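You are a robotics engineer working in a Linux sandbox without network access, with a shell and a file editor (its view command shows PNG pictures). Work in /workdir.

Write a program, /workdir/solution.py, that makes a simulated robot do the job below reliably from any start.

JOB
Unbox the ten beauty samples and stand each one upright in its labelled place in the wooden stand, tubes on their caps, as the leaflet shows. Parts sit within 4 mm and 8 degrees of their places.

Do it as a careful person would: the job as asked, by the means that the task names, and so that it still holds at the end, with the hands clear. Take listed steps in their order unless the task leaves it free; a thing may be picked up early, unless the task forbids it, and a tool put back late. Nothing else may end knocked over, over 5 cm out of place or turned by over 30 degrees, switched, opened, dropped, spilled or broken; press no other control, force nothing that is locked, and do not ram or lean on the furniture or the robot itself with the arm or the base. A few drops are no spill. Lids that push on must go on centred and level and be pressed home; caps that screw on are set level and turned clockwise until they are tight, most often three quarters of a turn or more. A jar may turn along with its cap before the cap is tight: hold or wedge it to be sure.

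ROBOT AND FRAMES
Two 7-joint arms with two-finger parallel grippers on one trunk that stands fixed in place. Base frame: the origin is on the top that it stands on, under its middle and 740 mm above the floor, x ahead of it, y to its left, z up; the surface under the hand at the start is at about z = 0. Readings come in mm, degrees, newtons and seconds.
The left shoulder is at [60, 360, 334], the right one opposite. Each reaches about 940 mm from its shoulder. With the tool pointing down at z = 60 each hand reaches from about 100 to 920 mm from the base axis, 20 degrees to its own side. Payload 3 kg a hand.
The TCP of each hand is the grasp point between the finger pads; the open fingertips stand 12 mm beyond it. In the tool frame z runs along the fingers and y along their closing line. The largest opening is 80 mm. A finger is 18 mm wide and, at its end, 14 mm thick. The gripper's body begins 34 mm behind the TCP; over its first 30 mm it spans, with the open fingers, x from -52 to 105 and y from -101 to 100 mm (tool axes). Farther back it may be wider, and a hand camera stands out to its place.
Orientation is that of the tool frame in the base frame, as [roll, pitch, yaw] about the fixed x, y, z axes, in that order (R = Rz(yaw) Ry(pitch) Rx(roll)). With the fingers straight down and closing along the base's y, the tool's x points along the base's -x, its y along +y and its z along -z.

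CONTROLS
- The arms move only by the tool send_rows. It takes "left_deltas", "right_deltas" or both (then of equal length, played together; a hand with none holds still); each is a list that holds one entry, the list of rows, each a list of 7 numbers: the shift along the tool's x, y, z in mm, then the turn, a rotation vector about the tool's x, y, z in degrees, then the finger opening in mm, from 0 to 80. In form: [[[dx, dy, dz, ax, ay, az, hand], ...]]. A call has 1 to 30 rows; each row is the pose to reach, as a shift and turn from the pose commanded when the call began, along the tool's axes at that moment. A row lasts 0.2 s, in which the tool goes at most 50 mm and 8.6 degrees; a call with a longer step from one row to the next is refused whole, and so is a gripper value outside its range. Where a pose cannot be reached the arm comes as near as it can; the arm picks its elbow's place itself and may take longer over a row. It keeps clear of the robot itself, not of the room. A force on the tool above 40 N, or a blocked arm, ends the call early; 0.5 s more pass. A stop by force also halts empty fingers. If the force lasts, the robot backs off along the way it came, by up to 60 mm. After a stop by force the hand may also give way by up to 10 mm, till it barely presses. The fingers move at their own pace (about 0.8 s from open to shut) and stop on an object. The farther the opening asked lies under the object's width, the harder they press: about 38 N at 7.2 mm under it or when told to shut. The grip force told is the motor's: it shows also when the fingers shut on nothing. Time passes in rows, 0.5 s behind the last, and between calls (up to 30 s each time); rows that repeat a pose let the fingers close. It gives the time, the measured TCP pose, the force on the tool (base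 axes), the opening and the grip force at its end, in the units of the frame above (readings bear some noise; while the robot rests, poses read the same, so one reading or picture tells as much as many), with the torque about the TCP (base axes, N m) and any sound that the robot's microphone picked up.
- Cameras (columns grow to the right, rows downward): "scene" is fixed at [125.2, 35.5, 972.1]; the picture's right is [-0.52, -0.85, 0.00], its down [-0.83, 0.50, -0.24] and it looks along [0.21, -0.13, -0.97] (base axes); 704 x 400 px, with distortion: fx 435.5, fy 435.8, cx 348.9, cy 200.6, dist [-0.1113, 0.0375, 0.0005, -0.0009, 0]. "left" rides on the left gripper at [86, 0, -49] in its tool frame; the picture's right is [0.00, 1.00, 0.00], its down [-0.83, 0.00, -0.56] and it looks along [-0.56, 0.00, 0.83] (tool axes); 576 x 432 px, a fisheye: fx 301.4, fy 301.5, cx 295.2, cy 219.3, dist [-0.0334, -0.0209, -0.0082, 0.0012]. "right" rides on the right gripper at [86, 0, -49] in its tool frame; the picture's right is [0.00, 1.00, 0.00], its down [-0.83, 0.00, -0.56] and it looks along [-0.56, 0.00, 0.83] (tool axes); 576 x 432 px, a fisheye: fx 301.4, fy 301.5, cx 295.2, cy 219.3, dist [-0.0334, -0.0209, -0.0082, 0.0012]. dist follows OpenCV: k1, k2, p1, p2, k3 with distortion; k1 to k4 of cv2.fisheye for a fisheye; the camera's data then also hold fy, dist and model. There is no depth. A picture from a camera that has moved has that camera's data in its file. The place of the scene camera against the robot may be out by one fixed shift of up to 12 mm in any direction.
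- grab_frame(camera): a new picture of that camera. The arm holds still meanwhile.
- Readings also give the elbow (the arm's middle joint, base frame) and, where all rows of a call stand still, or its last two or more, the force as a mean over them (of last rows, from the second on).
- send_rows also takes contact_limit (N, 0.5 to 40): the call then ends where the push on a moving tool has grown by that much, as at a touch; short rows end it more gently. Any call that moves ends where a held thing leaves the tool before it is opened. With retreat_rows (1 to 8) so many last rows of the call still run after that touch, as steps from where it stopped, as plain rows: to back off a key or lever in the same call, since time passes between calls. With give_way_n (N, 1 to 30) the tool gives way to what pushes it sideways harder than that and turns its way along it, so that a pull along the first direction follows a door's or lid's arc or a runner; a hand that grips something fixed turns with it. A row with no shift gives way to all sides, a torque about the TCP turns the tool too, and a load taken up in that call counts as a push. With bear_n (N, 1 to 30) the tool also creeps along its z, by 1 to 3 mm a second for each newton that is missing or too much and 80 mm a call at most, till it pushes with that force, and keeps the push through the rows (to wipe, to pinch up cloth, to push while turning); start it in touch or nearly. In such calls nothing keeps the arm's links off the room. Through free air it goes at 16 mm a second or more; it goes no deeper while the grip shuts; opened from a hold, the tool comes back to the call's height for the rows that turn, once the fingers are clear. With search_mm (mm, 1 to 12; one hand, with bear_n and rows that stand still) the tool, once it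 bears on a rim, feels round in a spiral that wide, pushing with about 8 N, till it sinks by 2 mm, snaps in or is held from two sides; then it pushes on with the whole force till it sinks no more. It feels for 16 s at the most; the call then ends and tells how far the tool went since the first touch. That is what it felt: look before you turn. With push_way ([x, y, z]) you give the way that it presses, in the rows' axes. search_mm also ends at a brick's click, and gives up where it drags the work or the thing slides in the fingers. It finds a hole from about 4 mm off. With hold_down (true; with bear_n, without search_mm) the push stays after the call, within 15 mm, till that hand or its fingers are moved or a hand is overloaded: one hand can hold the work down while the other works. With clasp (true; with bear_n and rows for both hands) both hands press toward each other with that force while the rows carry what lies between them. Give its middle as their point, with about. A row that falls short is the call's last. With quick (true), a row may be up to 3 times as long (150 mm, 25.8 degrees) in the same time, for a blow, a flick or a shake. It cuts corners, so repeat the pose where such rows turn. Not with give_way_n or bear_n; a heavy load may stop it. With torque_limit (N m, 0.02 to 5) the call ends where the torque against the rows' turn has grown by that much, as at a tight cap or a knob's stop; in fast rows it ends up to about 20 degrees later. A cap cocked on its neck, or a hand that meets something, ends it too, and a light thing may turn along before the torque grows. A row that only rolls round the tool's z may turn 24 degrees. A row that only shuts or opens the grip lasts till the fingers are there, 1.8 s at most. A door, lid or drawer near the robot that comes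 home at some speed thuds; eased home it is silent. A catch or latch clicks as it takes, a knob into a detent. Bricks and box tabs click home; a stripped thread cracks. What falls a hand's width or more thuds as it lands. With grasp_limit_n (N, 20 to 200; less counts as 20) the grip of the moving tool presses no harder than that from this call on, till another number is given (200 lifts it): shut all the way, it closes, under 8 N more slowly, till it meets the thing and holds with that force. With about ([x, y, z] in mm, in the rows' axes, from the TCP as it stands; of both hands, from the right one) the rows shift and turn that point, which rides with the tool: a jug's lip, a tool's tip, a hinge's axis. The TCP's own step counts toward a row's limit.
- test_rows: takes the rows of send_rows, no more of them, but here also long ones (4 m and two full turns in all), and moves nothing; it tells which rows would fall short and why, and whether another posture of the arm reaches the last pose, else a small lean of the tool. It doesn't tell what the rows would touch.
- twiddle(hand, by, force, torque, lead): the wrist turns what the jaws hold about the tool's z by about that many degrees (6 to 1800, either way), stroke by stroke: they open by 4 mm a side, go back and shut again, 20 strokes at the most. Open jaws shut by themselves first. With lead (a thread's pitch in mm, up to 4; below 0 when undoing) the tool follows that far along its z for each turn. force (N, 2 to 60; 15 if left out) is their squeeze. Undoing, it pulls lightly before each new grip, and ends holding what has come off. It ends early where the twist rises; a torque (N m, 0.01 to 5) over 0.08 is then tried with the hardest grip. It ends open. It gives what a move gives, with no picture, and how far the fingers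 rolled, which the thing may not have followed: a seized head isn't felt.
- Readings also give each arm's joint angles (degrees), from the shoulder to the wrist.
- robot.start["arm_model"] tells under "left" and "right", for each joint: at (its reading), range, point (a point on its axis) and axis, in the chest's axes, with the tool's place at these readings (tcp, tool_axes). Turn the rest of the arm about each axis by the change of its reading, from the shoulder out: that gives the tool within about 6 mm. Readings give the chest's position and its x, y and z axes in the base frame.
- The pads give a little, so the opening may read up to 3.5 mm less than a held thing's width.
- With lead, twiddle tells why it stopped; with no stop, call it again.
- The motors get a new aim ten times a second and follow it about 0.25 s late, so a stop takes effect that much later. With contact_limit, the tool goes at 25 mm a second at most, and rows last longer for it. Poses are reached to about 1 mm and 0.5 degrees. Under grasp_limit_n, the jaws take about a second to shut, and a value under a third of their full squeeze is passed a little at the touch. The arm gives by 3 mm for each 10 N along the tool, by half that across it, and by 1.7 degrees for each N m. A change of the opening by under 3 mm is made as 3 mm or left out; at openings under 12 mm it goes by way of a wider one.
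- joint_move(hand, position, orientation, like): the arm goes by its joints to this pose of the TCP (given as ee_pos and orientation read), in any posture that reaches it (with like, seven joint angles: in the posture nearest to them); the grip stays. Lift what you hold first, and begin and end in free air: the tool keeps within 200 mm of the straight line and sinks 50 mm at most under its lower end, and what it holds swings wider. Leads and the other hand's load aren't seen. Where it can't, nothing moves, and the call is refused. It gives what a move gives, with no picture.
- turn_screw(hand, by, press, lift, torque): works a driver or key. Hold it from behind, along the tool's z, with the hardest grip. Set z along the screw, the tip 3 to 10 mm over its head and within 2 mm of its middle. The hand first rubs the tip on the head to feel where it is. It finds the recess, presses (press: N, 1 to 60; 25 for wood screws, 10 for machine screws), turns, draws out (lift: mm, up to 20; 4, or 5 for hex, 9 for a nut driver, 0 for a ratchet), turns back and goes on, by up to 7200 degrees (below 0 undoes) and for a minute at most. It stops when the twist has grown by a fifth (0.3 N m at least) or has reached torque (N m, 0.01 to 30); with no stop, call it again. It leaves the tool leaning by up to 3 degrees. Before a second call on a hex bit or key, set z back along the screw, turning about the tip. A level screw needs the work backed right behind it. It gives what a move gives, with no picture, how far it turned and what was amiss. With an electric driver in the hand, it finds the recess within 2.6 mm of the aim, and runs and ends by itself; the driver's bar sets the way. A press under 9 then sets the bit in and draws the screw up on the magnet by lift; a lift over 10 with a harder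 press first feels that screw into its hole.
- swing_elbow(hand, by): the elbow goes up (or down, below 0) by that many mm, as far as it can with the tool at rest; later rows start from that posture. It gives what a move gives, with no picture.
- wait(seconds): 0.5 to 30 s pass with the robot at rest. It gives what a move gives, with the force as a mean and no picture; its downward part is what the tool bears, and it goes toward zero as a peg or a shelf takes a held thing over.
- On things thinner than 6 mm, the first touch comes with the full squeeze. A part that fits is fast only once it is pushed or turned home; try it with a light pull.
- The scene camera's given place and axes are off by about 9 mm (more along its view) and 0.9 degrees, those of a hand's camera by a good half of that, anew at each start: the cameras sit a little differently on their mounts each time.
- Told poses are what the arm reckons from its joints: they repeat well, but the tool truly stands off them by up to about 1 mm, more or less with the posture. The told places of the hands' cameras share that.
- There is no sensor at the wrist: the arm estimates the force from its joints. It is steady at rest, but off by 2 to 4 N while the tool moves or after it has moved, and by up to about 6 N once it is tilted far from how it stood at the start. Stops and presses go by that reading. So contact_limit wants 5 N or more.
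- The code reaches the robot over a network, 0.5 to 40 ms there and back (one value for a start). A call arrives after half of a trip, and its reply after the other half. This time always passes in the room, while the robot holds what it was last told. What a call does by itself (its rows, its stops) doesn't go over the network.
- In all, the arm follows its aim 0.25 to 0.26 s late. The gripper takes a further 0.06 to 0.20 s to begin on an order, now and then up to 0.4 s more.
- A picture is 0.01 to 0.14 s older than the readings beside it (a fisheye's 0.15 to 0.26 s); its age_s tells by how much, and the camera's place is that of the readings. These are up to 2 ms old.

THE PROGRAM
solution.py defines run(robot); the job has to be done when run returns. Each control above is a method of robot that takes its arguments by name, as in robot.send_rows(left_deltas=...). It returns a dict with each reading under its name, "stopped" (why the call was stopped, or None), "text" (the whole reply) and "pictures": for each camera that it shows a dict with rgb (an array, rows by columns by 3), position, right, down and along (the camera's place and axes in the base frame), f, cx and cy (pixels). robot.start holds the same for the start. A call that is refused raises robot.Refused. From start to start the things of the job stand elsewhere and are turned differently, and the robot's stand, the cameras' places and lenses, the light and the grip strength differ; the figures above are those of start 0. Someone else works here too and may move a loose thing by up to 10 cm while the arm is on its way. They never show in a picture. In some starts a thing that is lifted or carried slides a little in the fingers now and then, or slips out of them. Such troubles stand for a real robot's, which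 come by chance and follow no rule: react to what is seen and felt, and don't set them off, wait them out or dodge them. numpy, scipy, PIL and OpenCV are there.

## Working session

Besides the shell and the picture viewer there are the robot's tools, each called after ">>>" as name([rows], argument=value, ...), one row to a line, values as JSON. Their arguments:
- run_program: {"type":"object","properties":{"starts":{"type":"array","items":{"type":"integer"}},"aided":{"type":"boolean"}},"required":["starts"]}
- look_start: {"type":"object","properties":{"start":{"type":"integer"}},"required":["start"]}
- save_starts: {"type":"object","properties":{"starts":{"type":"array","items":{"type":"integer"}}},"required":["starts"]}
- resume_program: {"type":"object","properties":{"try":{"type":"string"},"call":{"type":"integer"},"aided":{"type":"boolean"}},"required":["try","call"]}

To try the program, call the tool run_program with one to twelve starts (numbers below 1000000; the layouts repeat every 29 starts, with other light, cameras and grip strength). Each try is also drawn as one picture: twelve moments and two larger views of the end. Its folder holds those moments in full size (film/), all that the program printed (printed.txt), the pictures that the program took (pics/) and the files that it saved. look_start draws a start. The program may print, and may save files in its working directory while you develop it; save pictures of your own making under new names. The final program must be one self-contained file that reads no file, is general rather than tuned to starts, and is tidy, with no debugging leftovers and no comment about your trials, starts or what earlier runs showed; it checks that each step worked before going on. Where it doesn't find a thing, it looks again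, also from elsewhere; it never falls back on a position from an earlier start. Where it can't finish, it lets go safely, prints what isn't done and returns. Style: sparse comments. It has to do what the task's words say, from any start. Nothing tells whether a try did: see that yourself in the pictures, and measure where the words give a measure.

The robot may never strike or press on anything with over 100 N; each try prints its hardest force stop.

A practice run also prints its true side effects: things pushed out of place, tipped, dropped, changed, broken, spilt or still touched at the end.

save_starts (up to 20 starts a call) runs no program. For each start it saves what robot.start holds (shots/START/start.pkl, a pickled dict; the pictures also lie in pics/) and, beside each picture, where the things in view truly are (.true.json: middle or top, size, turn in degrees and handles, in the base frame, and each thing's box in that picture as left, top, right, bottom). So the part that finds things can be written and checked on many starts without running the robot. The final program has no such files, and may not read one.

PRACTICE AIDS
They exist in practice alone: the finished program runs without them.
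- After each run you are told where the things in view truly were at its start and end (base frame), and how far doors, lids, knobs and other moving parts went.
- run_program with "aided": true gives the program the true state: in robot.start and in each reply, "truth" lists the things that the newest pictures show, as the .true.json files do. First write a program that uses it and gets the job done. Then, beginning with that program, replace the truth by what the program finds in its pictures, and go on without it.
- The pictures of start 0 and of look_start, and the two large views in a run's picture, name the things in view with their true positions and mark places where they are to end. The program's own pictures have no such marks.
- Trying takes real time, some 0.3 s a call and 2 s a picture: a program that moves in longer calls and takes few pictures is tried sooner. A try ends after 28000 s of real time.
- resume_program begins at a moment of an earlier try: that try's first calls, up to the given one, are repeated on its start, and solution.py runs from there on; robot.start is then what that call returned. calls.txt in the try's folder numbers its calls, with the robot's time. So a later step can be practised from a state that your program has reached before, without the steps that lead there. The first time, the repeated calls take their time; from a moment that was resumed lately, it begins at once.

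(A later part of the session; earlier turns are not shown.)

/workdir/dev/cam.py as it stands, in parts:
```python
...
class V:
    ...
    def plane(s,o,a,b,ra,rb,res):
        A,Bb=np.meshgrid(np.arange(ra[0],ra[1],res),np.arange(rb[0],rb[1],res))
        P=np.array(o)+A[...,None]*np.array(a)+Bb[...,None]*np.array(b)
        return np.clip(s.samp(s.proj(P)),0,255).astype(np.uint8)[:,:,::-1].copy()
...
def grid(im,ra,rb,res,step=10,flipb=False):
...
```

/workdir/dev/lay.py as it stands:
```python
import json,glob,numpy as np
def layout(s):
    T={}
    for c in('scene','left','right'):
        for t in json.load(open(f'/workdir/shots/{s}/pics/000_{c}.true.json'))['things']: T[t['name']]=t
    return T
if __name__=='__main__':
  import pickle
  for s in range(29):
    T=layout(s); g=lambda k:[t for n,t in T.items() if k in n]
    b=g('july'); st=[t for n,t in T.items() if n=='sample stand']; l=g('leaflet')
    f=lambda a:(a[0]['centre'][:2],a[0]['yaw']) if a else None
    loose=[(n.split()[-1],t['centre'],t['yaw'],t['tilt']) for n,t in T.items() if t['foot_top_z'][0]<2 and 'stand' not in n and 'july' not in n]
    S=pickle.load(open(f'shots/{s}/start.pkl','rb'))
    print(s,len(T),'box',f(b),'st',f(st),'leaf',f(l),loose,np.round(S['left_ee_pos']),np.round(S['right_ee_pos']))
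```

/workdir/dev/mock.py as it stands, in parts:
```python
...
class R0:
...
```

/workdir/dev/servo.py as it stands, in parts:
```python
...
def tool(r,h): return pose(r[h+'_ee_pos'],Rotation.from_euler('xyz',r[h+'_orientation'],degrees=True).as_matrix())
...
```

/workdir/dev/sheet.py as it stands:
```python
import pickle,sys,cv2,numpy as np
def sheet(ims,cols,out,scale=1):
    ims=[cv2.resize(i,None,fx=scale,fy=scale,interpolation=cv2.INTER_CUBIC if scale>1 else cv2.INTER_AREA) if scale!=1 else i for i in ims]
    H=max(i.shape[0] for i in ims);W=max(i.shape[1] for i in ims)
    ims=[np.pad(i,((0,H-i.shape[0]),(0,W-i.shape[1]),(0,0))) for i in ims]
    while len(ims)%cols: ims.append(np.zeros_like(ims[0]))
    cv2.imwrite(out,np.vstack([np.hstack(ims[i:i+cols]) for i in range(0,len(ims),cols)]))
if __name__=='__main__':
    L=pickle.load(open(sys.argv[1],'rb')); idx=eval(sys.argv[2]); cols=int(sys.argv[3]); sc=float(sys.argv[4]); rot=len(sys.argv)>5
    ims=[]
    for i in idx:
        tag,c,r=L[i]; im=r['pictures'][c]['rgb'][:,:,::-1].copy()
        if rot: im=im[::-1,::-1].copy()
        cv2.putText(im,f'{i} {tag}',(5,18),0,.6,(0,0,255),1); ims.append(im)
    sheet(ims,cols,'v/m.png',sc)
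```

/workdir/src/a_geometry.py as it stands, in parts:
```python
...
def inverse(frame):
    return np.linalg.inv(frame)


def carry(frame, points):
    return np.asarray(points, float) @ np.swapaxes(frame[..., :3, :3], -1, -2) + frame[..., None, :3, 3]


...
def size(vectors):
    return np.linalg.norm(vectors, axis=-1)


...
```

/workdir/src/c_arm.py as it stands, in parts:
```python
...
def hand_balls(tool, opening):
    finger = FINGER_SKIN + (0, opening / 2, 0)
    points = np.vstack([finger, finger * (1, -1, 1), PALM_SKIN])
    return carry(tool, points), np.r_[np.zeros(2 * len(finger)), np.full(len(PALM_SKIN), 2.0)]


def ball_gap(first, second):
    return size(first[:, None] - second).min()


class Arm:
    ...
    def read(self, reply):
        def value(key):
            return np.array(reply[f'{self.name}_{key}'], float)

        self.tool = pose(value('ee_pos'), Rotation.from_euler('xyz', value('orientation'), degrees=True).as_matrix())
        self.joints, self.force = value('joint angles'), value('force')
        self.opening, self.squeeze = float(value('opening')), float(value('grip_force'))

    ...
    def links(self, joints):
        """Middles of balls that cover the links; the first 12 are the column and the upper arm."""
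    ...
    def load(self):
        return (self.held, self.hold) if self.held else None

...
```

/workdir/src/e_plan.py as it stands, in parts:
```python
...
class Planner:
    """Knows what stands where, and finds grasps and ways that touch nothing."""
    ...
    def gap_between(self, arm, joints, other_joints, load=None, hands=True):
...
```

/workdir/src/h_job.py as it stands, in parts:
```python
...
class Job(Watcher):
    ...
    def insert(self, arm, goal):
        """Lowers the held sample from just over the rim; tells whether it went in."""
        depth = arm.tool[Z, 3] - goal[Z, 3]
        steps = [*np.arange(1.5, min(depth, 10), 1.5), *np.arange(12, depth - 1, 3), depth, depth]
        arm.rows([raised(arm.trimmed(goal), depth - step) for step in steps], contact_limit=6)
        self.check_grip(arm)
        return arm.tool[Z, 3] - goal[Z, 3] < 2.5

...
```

```bash
cd /workdir; cut -c1-200 runs/011_start15/printed.txt | head -40; grep -v PIC runs/011_start15/trace.txt | grep -c .; grep "stopped\|contact\|push" runs/011_start15/trace.txt | cut -c1-400 | head -20
```

```text
  hover large sachet [ 0.5 -0.3  0.1] 2 -90.0
  after large sachet [-1.  -0.5  0. ] 1 -90.0
  hover small sachet [-0.5 -0.4 -0.6] 3 -90.0
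  after small sachet [-1.  0.  0.] 0 -90.0
  hover shampoo can [ 0.1 -0.1  0.6] 0 -90.0
  after shampoo can [-0.4 -0.6  0. ] 0 -90.0
99 t149.6 join l swing<travel<arrive<take<bring p[606.2 247.8 434.3] q[-14  -7  25 113   4  64 -77] F[-1.7, 0.1, -0.3] op37.9 stopped (left hand): the force on the tool passed its limit at 40 N (the r
100 t150.7 join l swing<travel<arrive<take<bring p[581.6 292.2 385.8] q[-16  -7  22 118   4  67 -75] F[-1.4, 2.1, 0.0] op37.9 stopped (left hand): the force on the tool passed its limit at 40 N (the r
101 t151.6 join l swing<travel<arrive<take<bring p[580.9 295.4 385.3] q[-16  -7  22 118   4  67 -75] F[-2.2, 1.3, 1.1] op37.9 stopped (left hand): the force on the tool passed its limit at 40 N (the r
102 t152.9 join l swing<travel<arrive<take<bring p[487.3 627.1 378.6] q[-34 -10   4 124  -8  65 -49] F[1.4, 0.4, -0.1] op37.9  {'stops so far': '3, the hardest at 40 N'} dq2
103 t154.4 join l swing<travel<arrive<take<bring p[311.4 720.9 364.5] q[-56 -20   1 135   1  65 -46] F[-0.4, 0.2, -0.1] op37.9  {'stops so far': '3, the hardest at 40 N'} dq2
104 t156.9 join r swing<travel<arrive<take<bring p[ 532.6 -285.1  276. ] q[ -1  -7   8 135   6  54   8] F[0.8, 0.0, 0.0] op79.9  {'stops so far': '3, the hardest at 40 N'} dq2
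105 t159.2 join r swing<travel<arrive<take<bring p[208.8 114.6 181.8] q[ 57   6  14 135  10  42  63] F[1.1, -0.1, -0.9] op79.9  {'stops so far': '3, the hardest at 40 N'} dq1
106 t160.6 send r rows<glide<go<take<bring p[209.3 115.2 110.8] q[ 57  16  13 136   9  33  63] F[0.0, -0.8, -0.4] op36.2  {'stops so far': '3, the hardest at 40 N'}
108 t161.7 send r rows<glide<go<take<bring p[209.1 114.8  80.3] q[ 58  20  13 135   8  29  63] F[0.8, 0.0, -0.5] op36.2  {'stops so far': '3, the hardest at 40 N'}
109 t164.1 send r rows<glide<go<take<bring p[209.  115.2  40.4] q[ 58  26  12 134   7  24  63] F[0.3, 1.1, 0.3] op36.2  {'stops so far': '3, the hardest at 40 N'}
110 t165.0 send r rows<set_fingers<grip<take<bring p[209.  115.2  40.3] q[ 58  26  12 134   7  24  63] F[0.3, 1.1, 0.3] op25.9  {'stops so far': '3, the hardest at 40 N'}
111 t167.2 send r rows<rise<take<bring p[209.2 115.3 182.3] q[ 56   6  15 135  10  43  63] F[-0.5, 0.4, -0.8] op25.9  {'stops so far': '3, the hardest at 40 N'}
112 t171.9 join r swing<travel<hand_over<bring p[421.2   7.1 308.3] q[ -7   6  37 122  46  77 -92] F[0.9, 1.8, 0.0] op25.9  {'stops so far': '3, the hardest at 40 N'} dq0
113 t174.2 join l swing<travel<hand_over<bring p[493.4 416.8 386.8] q[ -8 -31  -2 147  12  47   8] F[-0.8, 1.9, -0.9] op37.9  {'stops so far': '3, the hardest at 40 N'} dq0
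114 t176.3 join l swing<travel<hand_over<bring p[396.6 105.2 410.1] q[ 41 -42  -6 159  24  28  61] F[-2.7, -2.0, 0.8] op37.9  {'stops so far': '3, the hardest at 40 N'} dq2
115 t177.3 send l rows<set_fingers<hand_over<bring p[396.6 105.3 410. ] q[ 41 -42  -6 159  24  28  61] F[-2.6, -2.1, 1.1] op18.0  {'stops so far': '3, the hardest at 40 N'}
  meet [[420.3  36.3 330.3]] [[420.0, 36.0, 330.0]]
118 t178.3 send l rows<glide<go<hand_over<bring p[405.8  92.2 390.2] q[ 43 -38  -6 158  27  23  59] F[-2.1, 0.6, 2.0] op18.0  {'stops so far': '3, the hardest at 40 N'}
119 t180.8 send l rows<glide<go<hand_over<bring p[420.8  67.2 356. ] q[ 50 -29  -9 157  32  16  55] F[-3.6, -0.3, 0.4] op18.0  {'stops so far': '3, the hardest at 40 N'}
120 t182.0 send l rows<set_fingers<grip<hand_over<bring p[420.8  67.2 355.9] q[ 50 -29 -10 157  32  15  55] F[-3.4, -0.8, 0.4] op7.7  {'stops so far': '3, the hardest at 40 N'}
121 t183.1 send r rows<set_fingers<hand_over<bring p[421.1   7.5 308.2] q[ -7   6  37 121  46  77 -93] F[1.6, 1.9, 0.1] op35.8  {'stops so far': '3, the hardest at 40 N'}
122 t184.9 send r rows<glide<hand_over<bring p[461.4 -29.4 352.4] q[-10   7  34 114  42  86 -91] F[-0.5, 1.4, -0.2] op35.8  {'stops so far': '3, the hardest at 40 N'}
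123 t187.1 join r swing<travel<arrive<put<bring p[ 432.9 -360.4  689.5] q[ -1 -46   0 120   1  68 -46] F[-1.9, 0.2, -1.1] op35.8  {'stops so far': '3, the hardest at 40 N'} dq1
124 t190.9 join l swing<travel<arrive<put<bring p[ 352.9 -438.9  252.5] q[ 62  53  11  56   0  48 -23] F[-0.7, 0.7, 1.0] op7.7  {'stops so far': '3, the hardest at 40 N'} dq1
125 t193.2 send l rows<glide<go<put<bring p[ 352.3 -438.9  149.1] q[ 62  61  11  59  -1  39 -24] F[-1.4, -1.7, 0.7] op7.7  {'stops so far': '3, the hardest at 40 N'}
  hover mask tube [-0.4 -0.2  0.4] 0 -89.0
127 t194.4 send l rows<glide<go<put<bring p[ 352.6 -438.8  138.7] q[ 62  62  11  58  -1  38 -24] F[-2.5, 0.9, 0.3] op7.7  {'stops so far': '3, the hardest at 40 N'}
128 t196.7 send l rows<insert<put<bring p[ 352.4 -438.7  124.7] q[ 62  63  11  58  -1  38 -24] F[-1.7, 0.5, 0.9] op7.7  {'stops so far': '3, the hardest at 40 N'}
129 t197.7 send l rows<set_fingers<put<bring p[ 352.5 -438.7  124.8] q[ 62  63  11  58  -1  38 -24] F[-1.5, 0.2, 1.1] op13.9  {'stops so far': '3, the hardest at 40 N'}
130 t199.2 send l rows<rise<put<bring p[ 352.3 -438.1  178.7] q[ 62  58  12  59  -1  41 -23] F[-1.8, -0.6, 1.8] op13.9  {'stops so far': '3, the hardest at 40 N'}
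  after mask tube [-0.5  0.7  0.5] 0 -89.0
132 t203.9 join l swing<travel<arrive<take<bring p[515.8 -78.9 482.9] q[ 22  12  14  86  30  83 -84] F[-2.2, 0.1, 0.3] op13.9  {'stops so far': '3, the hardest at 40 N'} dq1
133 t205.3 join l swing<travel<arrive<take<bring p[591.8  80.  461.1] q[ 14   6   6  95  25  80 -78] F[-1.2, 0.7, 0.5] op13.9 stopped (left hand): the force on the tool passed its limit at 42 N (the r
134 t206.2 join l swing<travel<arrive<take<bring p[592.5  85.5 459.9] q[ 14   5   6  96  25  79 -78] F[-2.9, 0.7, 0.2] op13.9 stopped (left hand): the force on the tool passed its limit at 40 N (the r
173
99 t149.6 join l swing<travel<arrive<take<bring p[606.2 247.8 434.3] q[-14  -7  25 113   4  64 -77] F[-1.7, 0.1, -0.3] op37.9 stopped (left hand): the force on the tool passed its limit at 40 N (the readings are from after the stop); the commanded pose is now the measured one {'stops so far': '1, the hardest at 40 N'} dq13
100 t150.7 join l swing<travel<arrive<take<bring p[581.6 292.2 385.8] q[-16  -7  22 118   4  67 -75] F[-1.4, 2.1, 0.0] op37.9 stopped (left hand): the force on the tool passed its limit at 40 N (the readings are from after the stop); the commanded pose is now the measured one {'stops so far': '2, the hardest at 40 N'} dq12
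101 t151.6 join l swing<travel<arrive<take<bring p[580.9 295.4 385.3] q[-16  -7  22 118   4  67 -75] F[-2.2, 1.3, 1.1] op37.9 stopped (left hand): the force on the tool passed its limit at 40 N (the readings are from after the stop); the commanded pose is now the measured one {'stops so far': '3, the hardest at 40 N'} dq26
133 t205.3 join l swing<travel<arrive<take<bring p[591.8  80.  461.1] q[ 14   6   6  95  25  80 -78] F[-1.2, 0.7, 0.5] op13.9 stopped (left hand): the force on the tool passed its limit at 42 N (the readings are from after the stop); the commanded pose is now the measured one {'stops so far': '4, the hardest at 42 N'} dq30
134 t206.2 join l swing<travel<arrive<take<bring p[592.5  85.5 459.9] q[ 14   5   6  96  25  79 -78] F[-2.9, 0.7, 0.2] op13.9 stopped (left hand): the force on the tool passed its limit at 40 N (the readings are from after the stop); the commanded pose is now the measured one {'stops so far': '5, the hardest at 42 N'} dq51
135 t207.2 join l swing<travel<arrive<take<bring p[593.1  94.8 461.2] q[ 13   5   6  96  25  80 -77] F[-2.2, 1.2, 0.0] op13.9 stopped (left hand): the force on the tool passed its limit at 40 N (the readings are from after the stop); the commanded pose is now the measured one {'stops so far': '6, the hardest at 42 N'} dq23
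```

View /workdir/runs/011_start15/film.png

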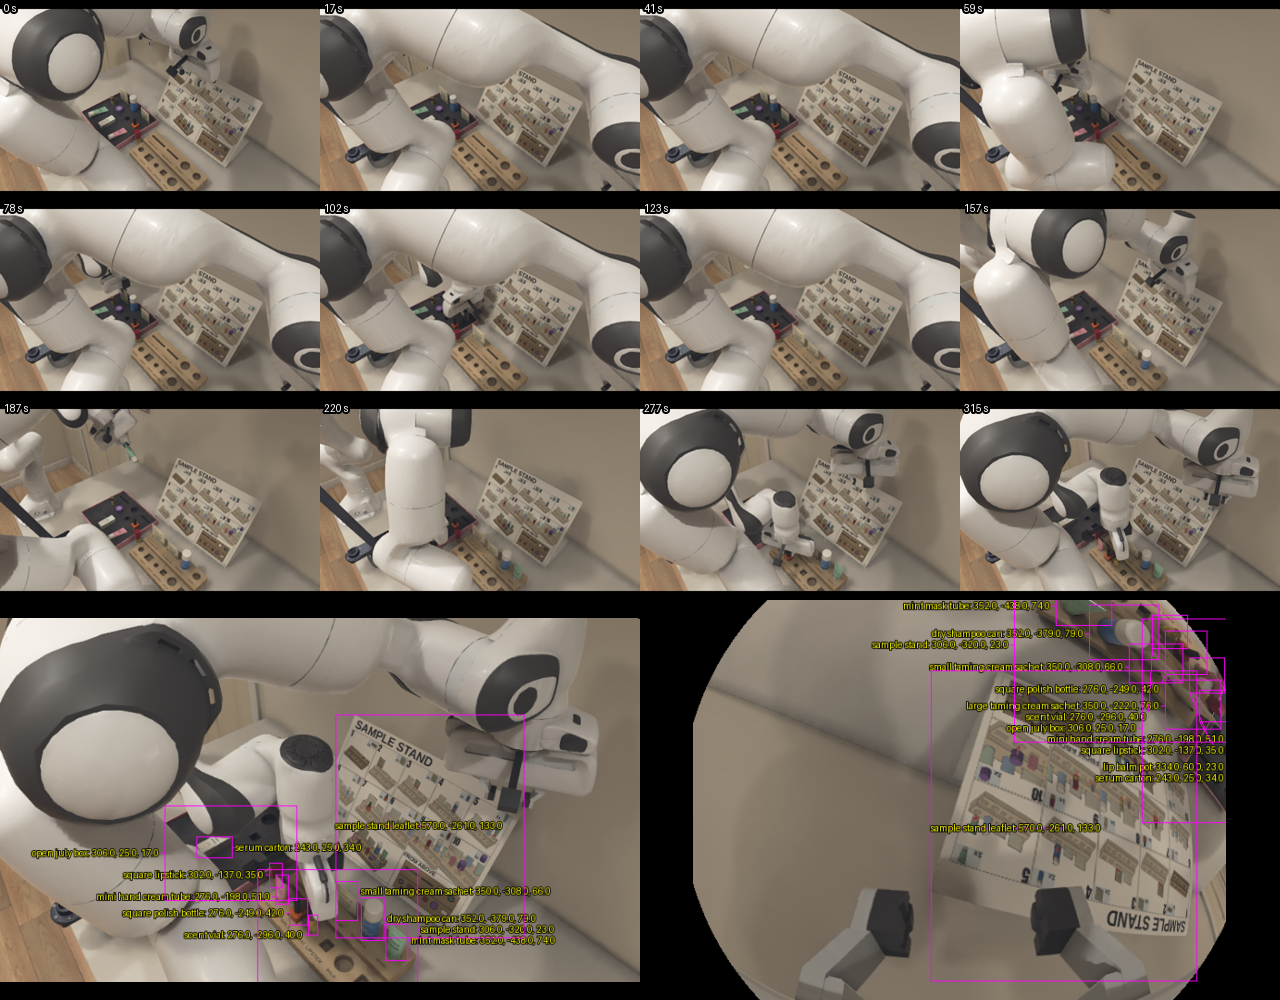

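```bash
cd /workdir; python3 dev/lay.py | cut -c1-260; python3 dev/sheet.py runs/011_start15/log.pkl "[0,1,2,3]" 2 1; python3 - <<'E'
import pickle,numpy as np
for s in range(29):
    S=pickle.load(open(f'/workdir/shots/{s}/start.pkl','rb'))
    p=S['pictures']['scene']; print(s,np.round(p['position']),np.round(p['along'],2))
E
```

```text
0 13 box ([356.0, 75.0], -90.0) st ([356.0, -270.0], -90.0) leaf ([610.0, -89.0], -89.0) [('lipstick', [335.0, -90.0, 35.0], -166.0, 0)] [513. 271. 335.] [ 575. -202.  357.]
1 13 box ([306.0, 125.0], -90.0) st ([306.0, -220.0], -90.0) leaf ([560.0, -70.0], -88.0) [('lipstick', [272.0, -40.0, 35.0], -21.0, 0)] [555. 364. 322.] [478. -83. 270.]
2 13 box ([356.0, 125.0], -90.0) st ([356.0, -220.0], -90.0) leaf ([612.0, -66.0], -90.0) [] [534. 367. 265.] [556. -66. 345.]
3 13 box ([356.0, 75.0], -90.0) st ([356.0, -270.0], -90.0) leaf ([600.0, -97.0], -90.0) [] [565. 363. 265.] [ 550. -180.  354.]
4 13 box ([356.0, 175.0], -90.0) st ([356.0, -170.0], -90.0) leaf ([607.0, -18.0], -93.0) [] [504. 444. 334.] [599.   9. 277.]
5 13 box ([306.0, 125.0], -90.0) st ([306.0, -220.0], -90.0) leaf ([562.0, -83.0], -92.0) [('lipstick', [279.0, -40.0, 35.0], 73.0, 0)] [495. 378. 251.] [483. -44. 254.]
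6 13 box ([306.0, 125.0], -90.0) st ([306.0, -220.0], -90.0) leaf ([568.0, -55.0], -91.0) [] [435. 339. 331.] [ 536. -100.  270.]
7 13 box ([356.0, 125.0], -90.0) st ([356.0, -220.0], -90.0) leaf ([612.0, -29.0], -91.0) [] [474. 285. 343.] [ 678. -109.  287.]
8 13 box ([356.0, 125.0], -90.0) st ([356.0, -220.0], -90.0) leaf ([609.0, -84.0], -89.0) [] [575. 349. 266.] [ 550. -142.  268.]
9 13 box ([356.0, 125.0], -90.0) st ([356.0, -220.0], -90.0) leaf ([619.0, -29.0], -87.0) [] [461. 316. 307.] [555. -76. 294.]
10 13 box ([356.0, 125.0], -90.0) st ([356.0, -220.0], -90.0) leaf ([621.0, -72.0], -90.0) [] [521. 424. 296.] [ 666. -159.  334.]
11 12 box ([356.0, 125.0], -90.0) st None leaf ([627.0, -14.0], -88.0) [('bottle', [378.0, -38.0, 34.0], -112.0, 0)] [485. 366. 349.] [ 676. -117.  335.]
12 13 box ([356.0, 125.0], -90.0) st ([356.0, -220.0], -90.0) leaf ([619.0, -36.0], -93.0) [] [450. 290. 358.] [ 473. -106.  260.]
13 13 box ([306.0, 125.0], -90.0) st ([306.0, -220.0], -90.0) leaf ([564.0, -77.0], -88.0) [('lipstick', [259.0, -34.0, 35.0], -155.0, 0)] [544. 418. 270.] [553. -26. 276.]
14 13 box ([306.0, 175.0], -90.0) st ([306.0, -170.0], -90.0) leaf ([568.0, -67.0], -91.0) [('bottle', [283.0, 8.0, 34.0], 122.0, 0)] [498. 451. 307.] [483. -40. 272.]
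15 13 box ([306.0, 25.0], -90.0) st ([306.0, -320.0], -90.0) leaf ([570.0, -261.0], -87.0) [('lipstick', [302.0, -137.0, 35.0], 75.0, 0)] [619. 201. 255.] [ 478. -252.  332.]
16 13 box ([356.0, 125.0], -90.0) st ([356.0, -220.0], -90.0) leaf ([608.0, -2.0], -88.0) [('bottle', [308.0, -40.0, 34.0], -40.0, 0)] [509. 439. 336.] [ 555. -145.  290.]
17 13 box ([306.0, 125.0], -90.0) st ([306.0, -220.0], -90.0) leaf ([565.0, -110.0], -85.0) [] [581. 373. 279.] [478. -78. 266.]
18 13 box ([356.0, 225.0], -90.0) st ([356.0, -120.0], -90.0) leaf ([619.0, 42.0], -92.0) [] [390. 536. 335.] [655. -20. 336.]
19 12 box ([306.0, 75.0], -90.0) st None leaf ([567.0, -74.0], -95.0) [] [504. 315. 252.] [ 640. -158.  361.]
20 13 box ([356.0, 174.0], -102.0) st ([356.0, -170.0], -90.0) leaf ([630.0, 26.0], -91.0) [('bottle', [326.0, 13.0, 34.0], -113.0, 0), ('vial', [390.0, 326.0, 32.0], -142.0, 0)] [429. 421. 341.] [656. -65. 300.]
21 13 box ([356.0, 125.0], -90.0) st ([356.0, -220.0], -90.0) leaf ([616.0, -60.0], -95.0) [] [454. 327. 324.] [666. -96. 295.]
22 13 box ([306.0, 75.0], -90.0) st ([306.0, -270.0], -90.0) leaf ([577.0, -72.0], -90.0) [] [560. 309. 342.] [ 540. -147.  268.]
23 13 box ([356.0, 125.0], -90.0) st ([356.0, -220.0], -90.0) leaf ([616.0, -89.0], -92.0) [] [602. 356. 258.] [580. -57. 337.]
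24 13 box ([356.0, 225.0], -90.0) st ([356.0, -120.0], -90.0) leaf ([620.0, 19.0], -93.0) [] [481. 469. 296.] [645.  62. 278.]
25 12 box None st ([306.0, -320.0], -90.0) leaf ([574.0, -112.0], -88.0) [('lipstick', [322.0, -138.0, 35.0], -147.0, 0)] [533. 251. 347.] [ 576. -265.  342.]
26 13 box ([306.0, 225.0], -90.0) st ([306.0, -120.0], -90.0) leaf ([557.0, 60.0], -92.0) [] [350. 476. 359.] [644.  17. 251.]
27 13 box ([306.0, 175.0], -90.0) st ([306.0, -170.0], -90.0) leaf ([568.0, 41.0], -87.0) [('vial', [351.0, 361.0, 8.0], 1.0, 90)] [410. 409. 360.] [634. -50. 302.]
28 12 box None st ([306.0, -120.0], -90.0) leaf ([573.0, 95.0], -92.0) [('bottle', [277.0, 59.0, 34.0], -85.0, 0), ('lipstick', [354.0, 64.0, 35.0], 42.0, 0)] [459. 517. 322.] [586.   8. 326.]
0 [125.  36. 972.] [ 0.21 -0.13 -0.97]
1 [ -97.  164. 1338.] [ 0.26 -0.14 -0.95]
2 [112.  82. 993.] [ 0.2  -0.11 -0.97]
3 [  10. -617.  628.] [ 0.52  0.67 -0.52]
4 [  1. 169. 941.] [ 0.37 -0.17 -0.91]
5 [ 24. -33. 988.] [ 0.26  0.04 -0.97]
6 [-83.  12. 874.] [ 0.48  0.08 -0.87]
7 [ 62. 112. 927.] [ 0.35 -0.19 -0.92]
8 [ 178. -717.  459.] [ 0.21  0.9  -0.38]
9 [107.   1. 956.] [ 0.19 -0.02 -0.98]
10 [ 81. -71. 991.] [ 0.26  0.09 -0.96]
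11 [122. 124. 987.] [ 0.2  -0.16 -0.97]
12 [ 52. 603. 672.] [ 0.36 -0.71 -0.61]
13 [ 119. -720.  405.] [ 0.35  0.88 -0.31]
14 [-236.   77. 1306.] [ 0.38 -0.02 -0.92]
15 [ -12. -659.  791.] [ 0.48  0.57 -0.66]
16 [  94.  111. 1016.] [ 0.22 -0.14 -0.96]
17 [ 211. -798.  357.] [ 0.18  0.95 -0.24]
18 [ 76. 308. 982.] [ 0.31 -0.3  -0.9 ]
19 [ 23. 654. 657.] [ 0.47 -0.69 -0.54]
20 [148. 116. 987.] [ 0.17 -0.06 -0.98]
21 [145. 126. 957.] [ 0.18 -0.15 -0.97]
22 [  18.  -14. 1015.] [ 0.24 -0.04 -0.97]
23 [ 105.  122. 1005.] [ 0.23 -0.16 -0.96]
24 [118. 659. 795.] [ 0.36 -0.49 -0.8 ]
25 [  94. -212.  993.] [ 0.3   0.24 -0.92]
26 [ -80.  -77. 1273.] [ 0.31  0.14 -0.94]
27 [ 67. 128. 984.] [ 0.22 -0.09 -0.97]
28 [ 64. 296. 986.] [ 0.26 -0.29 -0.92]
```

```bash
cd /workdir; python3 - <<'E'
import sys; sys.path.insert(0,'dev')
from cam import *
from sheet import sheet
ims=[]
for run in ('011_start15','011_start28','010_start2'):
    vs,L=load(f'runs/{run}/log.pkl')
    for i in (0,1):
        im=vs[i].plane((0,0,0),(0,-1,0),(1,0,0),(-900,900),(-100,900),3)
        im=grid(im,(-900,900),(-100,900),3,100)
        ims.append(im)
sheet(ims,2,'v/m.png')
E
```

```text
(no output)
```

View /workdir/v/m.png

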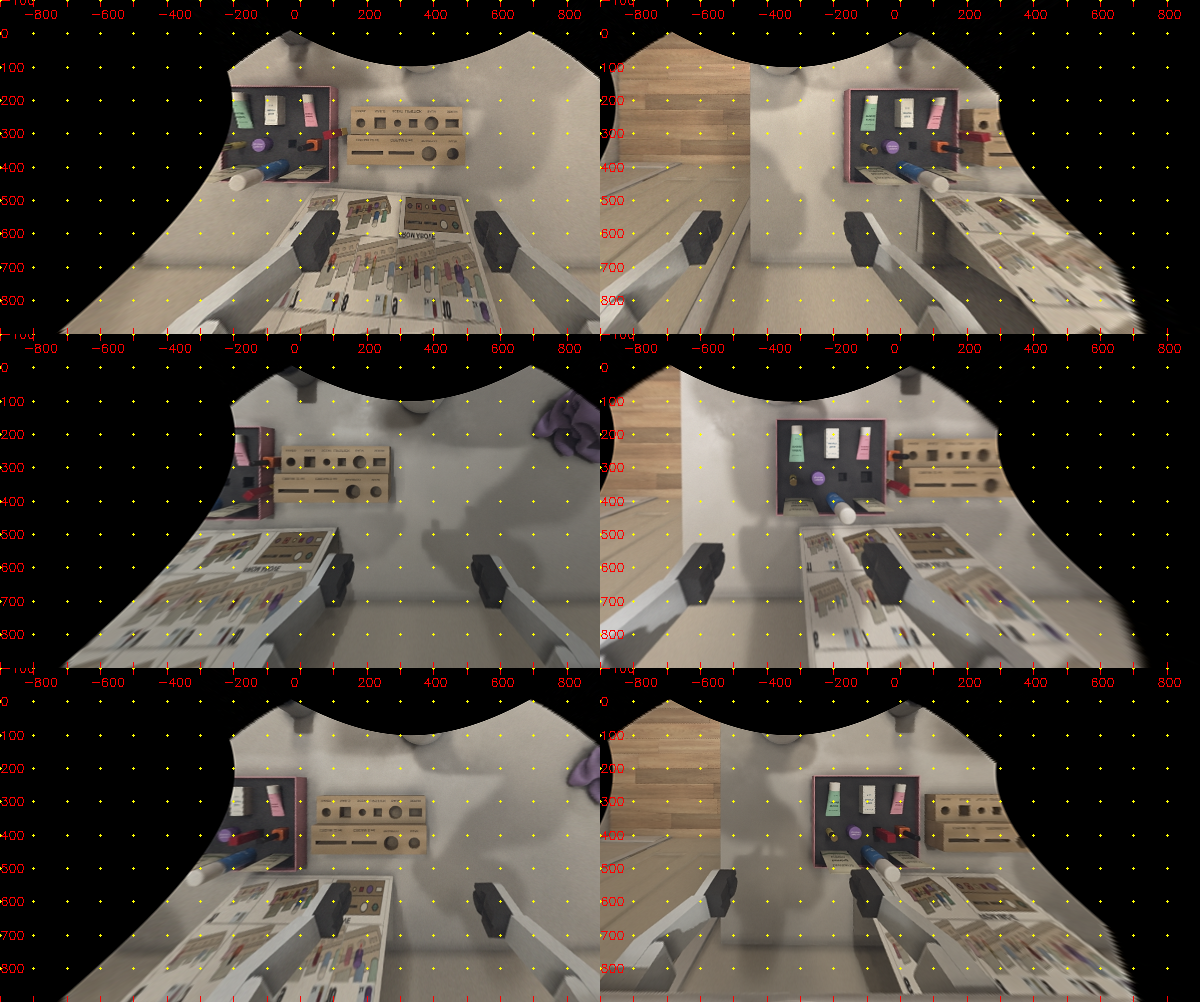

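```bash
cd /workdir; python3 - <<'E'
import pickle
for run in ('011_start15','011_start28','010_start2'):
    L=pickle.load(open(f'runs/{run}/log.pkl','rb')); print(run,[(i,t,c[0]) for i,(t,c,r) in enumerate(L) if i>11])
E
python3 dev/sheet.py runs/011_start15/log.pkl "[12,13,14,18,19,20,21,22,23]" 3 1 r
```

```text
011_start15 [(12, 'pre large sachet', 'l'), (13, 'hover large sachet', 'l'), (14, 'after large sachet', 'l'), (15, 'pre small sachet', 'l'), (16, 'hover small sachet', 'l'), (17, 'after small sachet', 'l'), (18, 'pre shampoo can', 'l'), (19, 'hover shampoo can', 'l'), (20, 'after shampoo can', 'l'), (21, 'pre mask tube', 'r'), (22, 'give mask tube', 'r'), (23, 'meet mask tube', 'l'), (24, 'hover mask tube', 'l'), (25, 'after mask tube', 'l'), (26, 'pre hand cream', 'r'), (27, 'give hand cream', 'r'), (28, 'meet hand cream', 'l'), (29, 'hover hand cream', 'l'), (30, 'after hand cream', 'l'), (31, 'pre nail polish', 'l'), (32, 'hover nail polish', 'l'), (33, 'after nail polish', 'l'), (34, 'pre scent vial', 'l'), (35, 'hover scent vial', 'l'), (36, 'after scent vial', 'l')]
011_start28 [(12, 'pre large sachet', 'r'), (13, 'hover large sachet', 'r'), (14, 'after large sachet', 'r'), (15, 'pre small sachet', 'r'), (16, 'hover small sachet', 'r'), (17, 'after small sachet', 'r'), (18, 'pre shampoo can', 'l'), (19, 'hover shampoo can', 'l'), (20, 'after shampoo can', 'l'), (21, 'search', 'r'), (22, 'search', 'l'), (23, 'search', 'r'), (24, 'search', 'l'), (25, 'pre mask tube', 'r'), (26, 'search', 'r'), (27, 'search', 'l'), (28, 'pre mask tube', 'r')]
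010_start2 [(12, 'pre large sachet', 'r'), (13, 'hover large sachet', 'r'), (14, 'after large sachet', 'r'), (15, 'pre small sachet', 'r'), (16, 'hover small sachet', 'r'), (17, 'after small sachet', 'r'), (18, 'pre shampoo can', 'l'), (19, 'hover shampoo can', 'l'), (20, 'after shampoo can', 'l'), (21, 'pre mask tube', 'r'), (22, 'give mask tube', 'r'), (23, 'meet mask tube', 'l'), (24, 'hover mask tube', 'l'), (25, 'after mask tube', 'l'), (26, 'pre hand cream', 'l'), (27, 'give hand cream', 'l'), (28, 'meet hand cream', 'r'), (29, 'hover hand cream', 'r'), (30, 'after hand cream', 'r'), (31, 'pre nail polish', 'l')]
```

View /workdir/v/m.png

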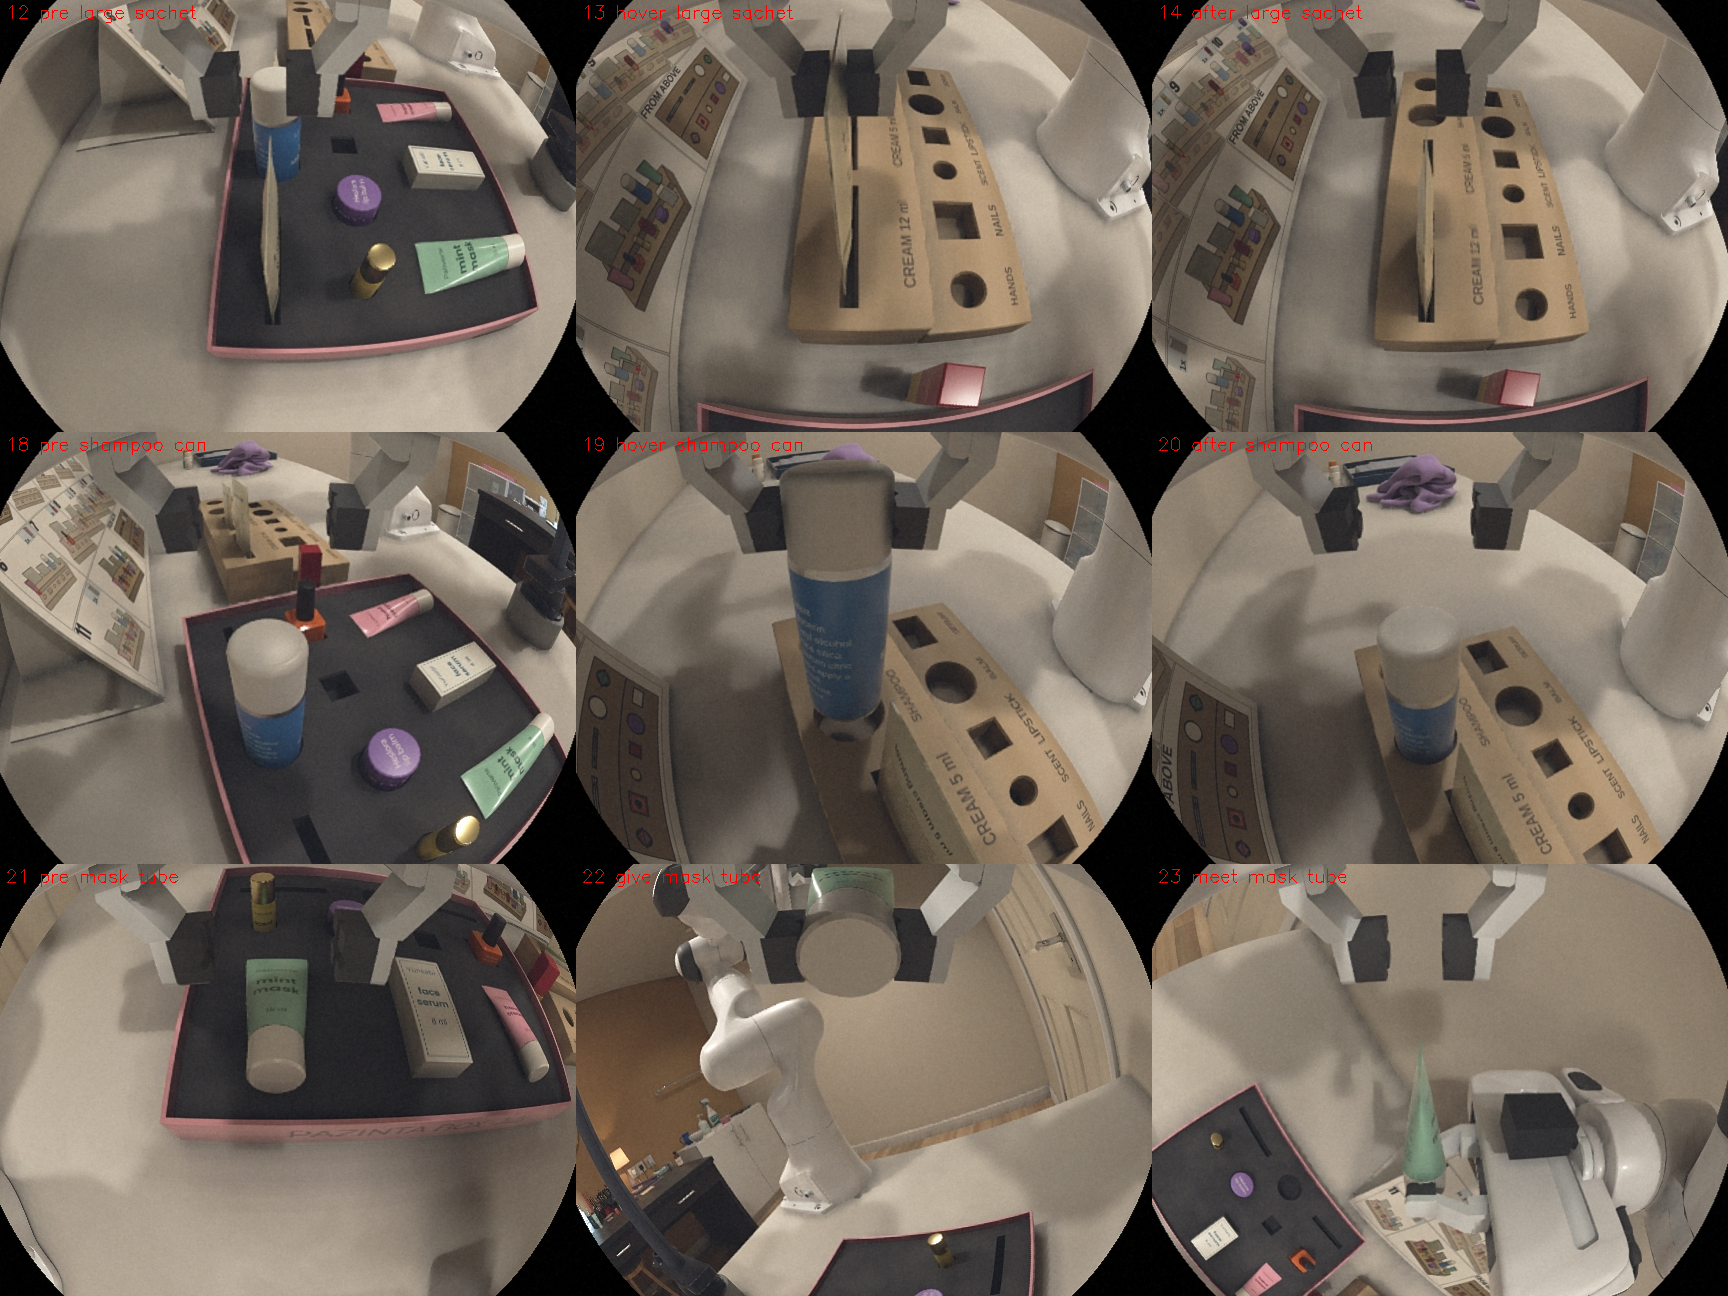

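```bash
cd /workdir; python3 dev/sheet.py runs/011_start15/log.pkl "[24,25,28,29,31,32,34,35,36]" 3 1 r
```

```text
(no output)
```

View /workdir/v/m.png

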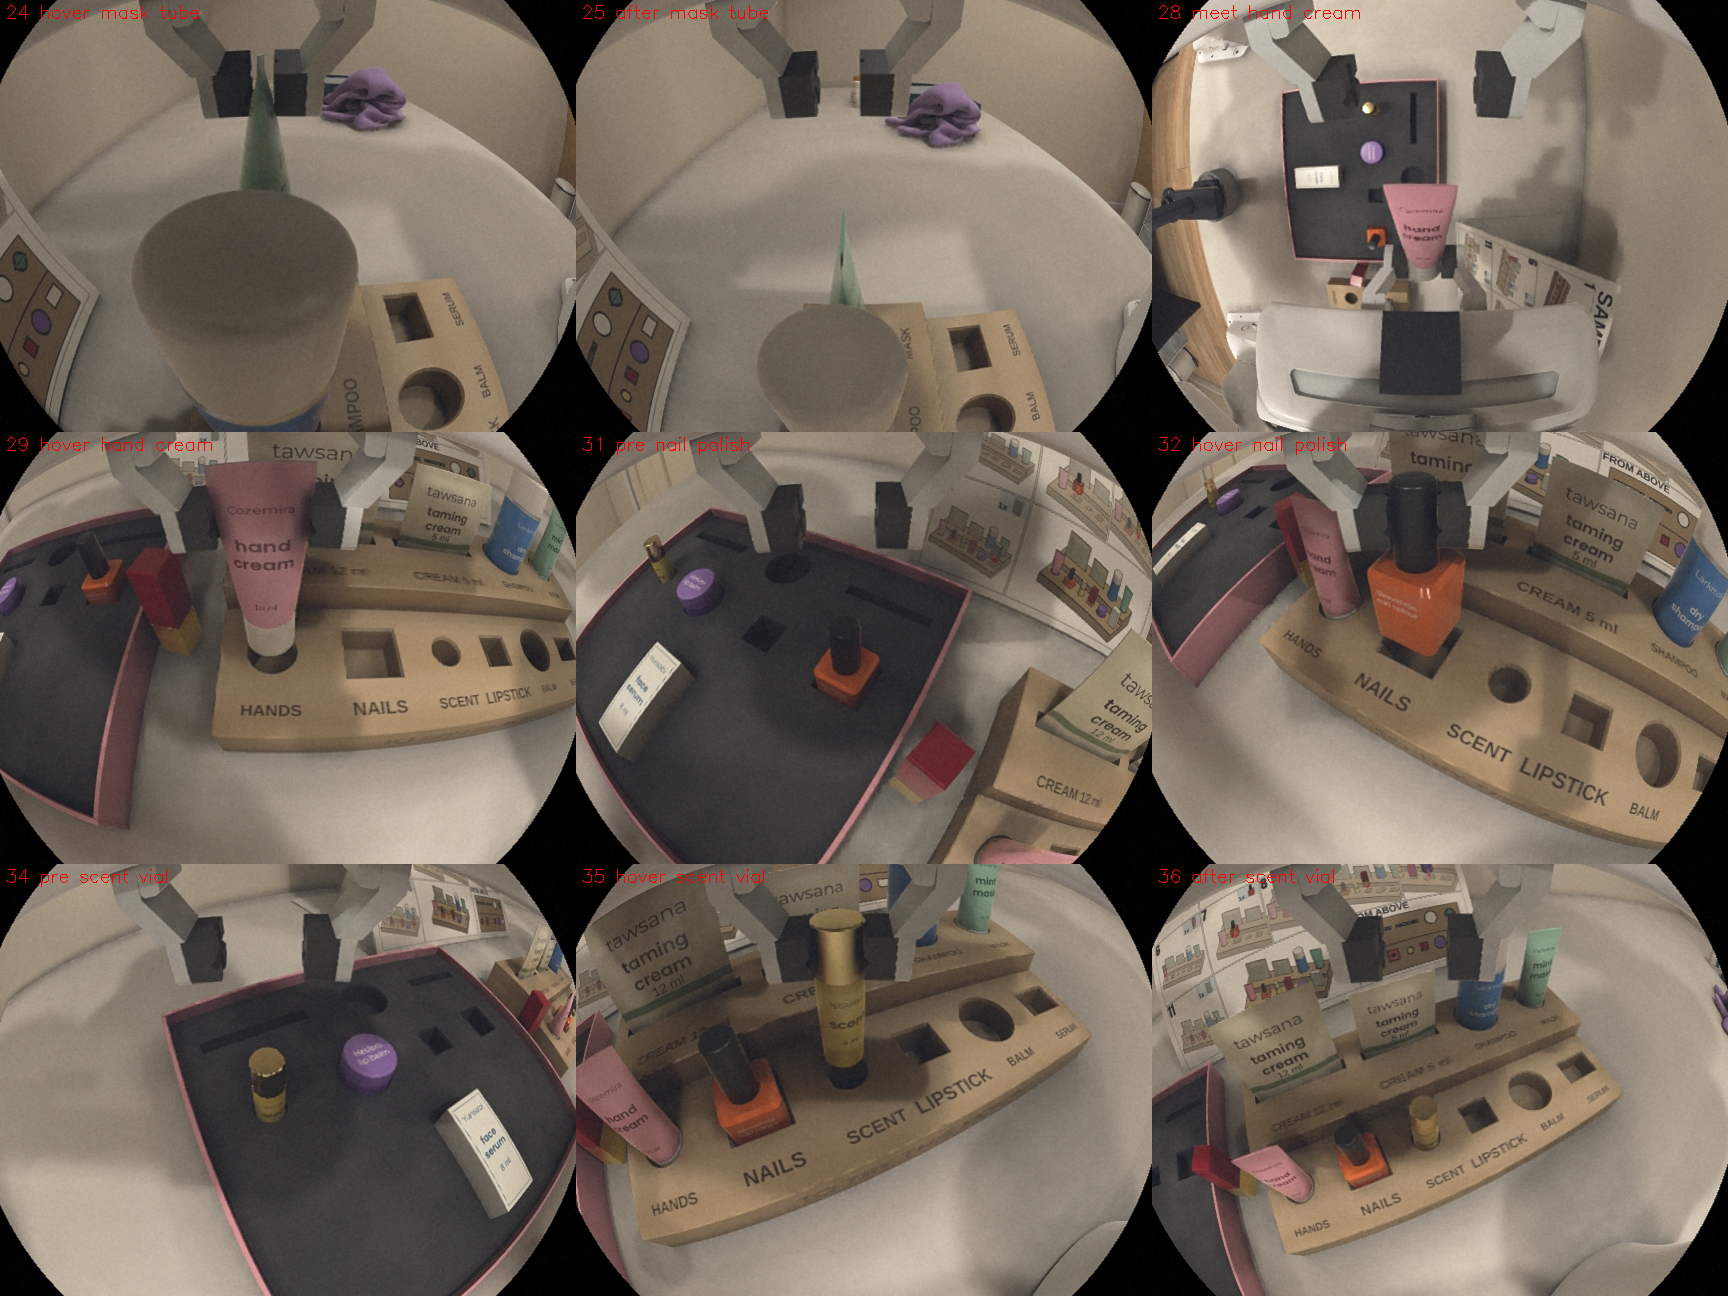

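```bash
cd /workdir; grep -n "meet the\|out of reach" runs/011_start28/trace.txt | cut -c1-420; python3 - <<'E'
import sys,pickle; sys.path.insert(0,'dev')
from mock import *
np.set_printoptions(precision=1,suppress=True,linewidth=200)
ns=load('a_geometry','b_things','c_arm','e_plan'); globals().update(ns)
J=Planner(R0(28)); st,calls=pickle.load(open('runs/011_start28/calls.pkl','rb'))
R,Lf=J.arms
for n,name,kw,r in calls:
    if any('meet the' in str(v) for v in r.values()):
        R.read(r);Lf.read(r); P,rad=hand_balls(R.tool,R.opening); L=Lf.links(Lf.joints)
        d=size(P[:,None]-L); i,j=np.unravel_index(d.argmin(),d.shape)
        print(n,Lf.joints,R.tool[:3,3],d.min(),P[i],carry(inverse(R.tool),P[i:i+1]),j,L[j], ball_gap(R.links(R.joints),L))
st,calls=pickle.load(open('runs/011_start15/calls.pkl','rb'))
r=calls[-1][3]; 
for n,name,kw,r in calls[-12:]:
    R.read(r);Lf.read(r); print(n,R.joints.round(),Lf.joints.round(),round(J.gap_between(R,R.joints,Lf.joints)), round(ball_gap(R.links(R.joints),Lf.links(Lf.joints))-116))
E
```

```text
130:130 t198.7 send r rows<glide<go<take<bring p[212.8 315.1  63.2] q[56 54 20 82 13 58 62] F[-1.5, -0.7, -0.4] op36.4  {'right hand out of reach, approached as far as the arm can': "row 6 (row 6: the arm would meet the robot's body; short by 4.0 mm and 0.0 degrees)"}
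150:150 t234.7 send r rows<glide<go<take<bring p[213.2 315.2  63.3] q[57 53 19 81 14 58 62] F[1.1, 0.9, 0.1] op35.7  {'right hand out of reach, approached as far as the arm can': "row 6 (row 6: the arm would meet the robot's body; short by 4.0 mm and 0.0 degrees)"}
130 [  1.  -20.   -0.9 135.1  -0.3  65.  -44.7] [212.8 315.1  63.2] 77.86421186543367 [132.4 332.  151.2] [[113.  17. -38.]] 2 [ 59.9 360.  146.1] 169.12380205163802
150 [  0.6 -20.1  -0.6 135.2  -0.3  64.8 -44.8] [213.2 315.2  63.3] 78.17956514181608 [133.  332.7 151.4] [[113.  17. -38.]] 2 [ 59.9 360.  146.1] 169.77325776220036
189 [-57. -20.   2. 135.   1.  65. -46.] [ 32.   9.   7. 162.  -5.   9.  19.] 358 358
190 [-57. -20.   2. 135.   1.  65. -46.] [ 32. -23.   9. 160.   5.  42.  12.] 349 349
191 [  0. -20.  -0. 135.  -0.  65. -45.] [ 32. -23.   9. 160.   5.  42.  12.] 328 328
192 [  0. -20.  -0. 135.  -0.  65. -45.] [ 59.  32.  16.  91. -10.  59.  52.] 40 56
193 [  0. -20.  -0. 135.  -0.  65. -45.] [ 60.  42.  13.  93. -12.  46.  54.] 34 34
195 [  0. -20.  -0. 135.  -0.  65. -45.] [ 60.  44.  13.  93. -13.  46.  54.] 36 36
196 [  0. -20.  -0. 135.  -0.  65. -45.] [ 61.  46.  13.  92. -13.  44.  54.] 40 45
197 [  0. -20.  -0. 135.  -0.  65. -45.] [ 61.  46.  13.  92. -13.  44.  54.] 40 45
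198 [  0. -20.  -0. 135.  -0.  65. -45.] [ 60.  36.  15.  92. -10.  54.  53.] 37 37
200 [  0. -20.  -0. 135.  -0.  65. -45.] [ 60.  36.  15.  92. -10.  54.  53.] 37 37
201 [  0. -20.  -0. 135.  -0.  65. -45.] [ 60.  36.  15.  92. -10.  54.  53.] 37 37
202 [ -8. -17.  -5. 133.  -6.  60. -34.] [ 59.  35.  15.  92. -10.  54.  53.] 29 29
```

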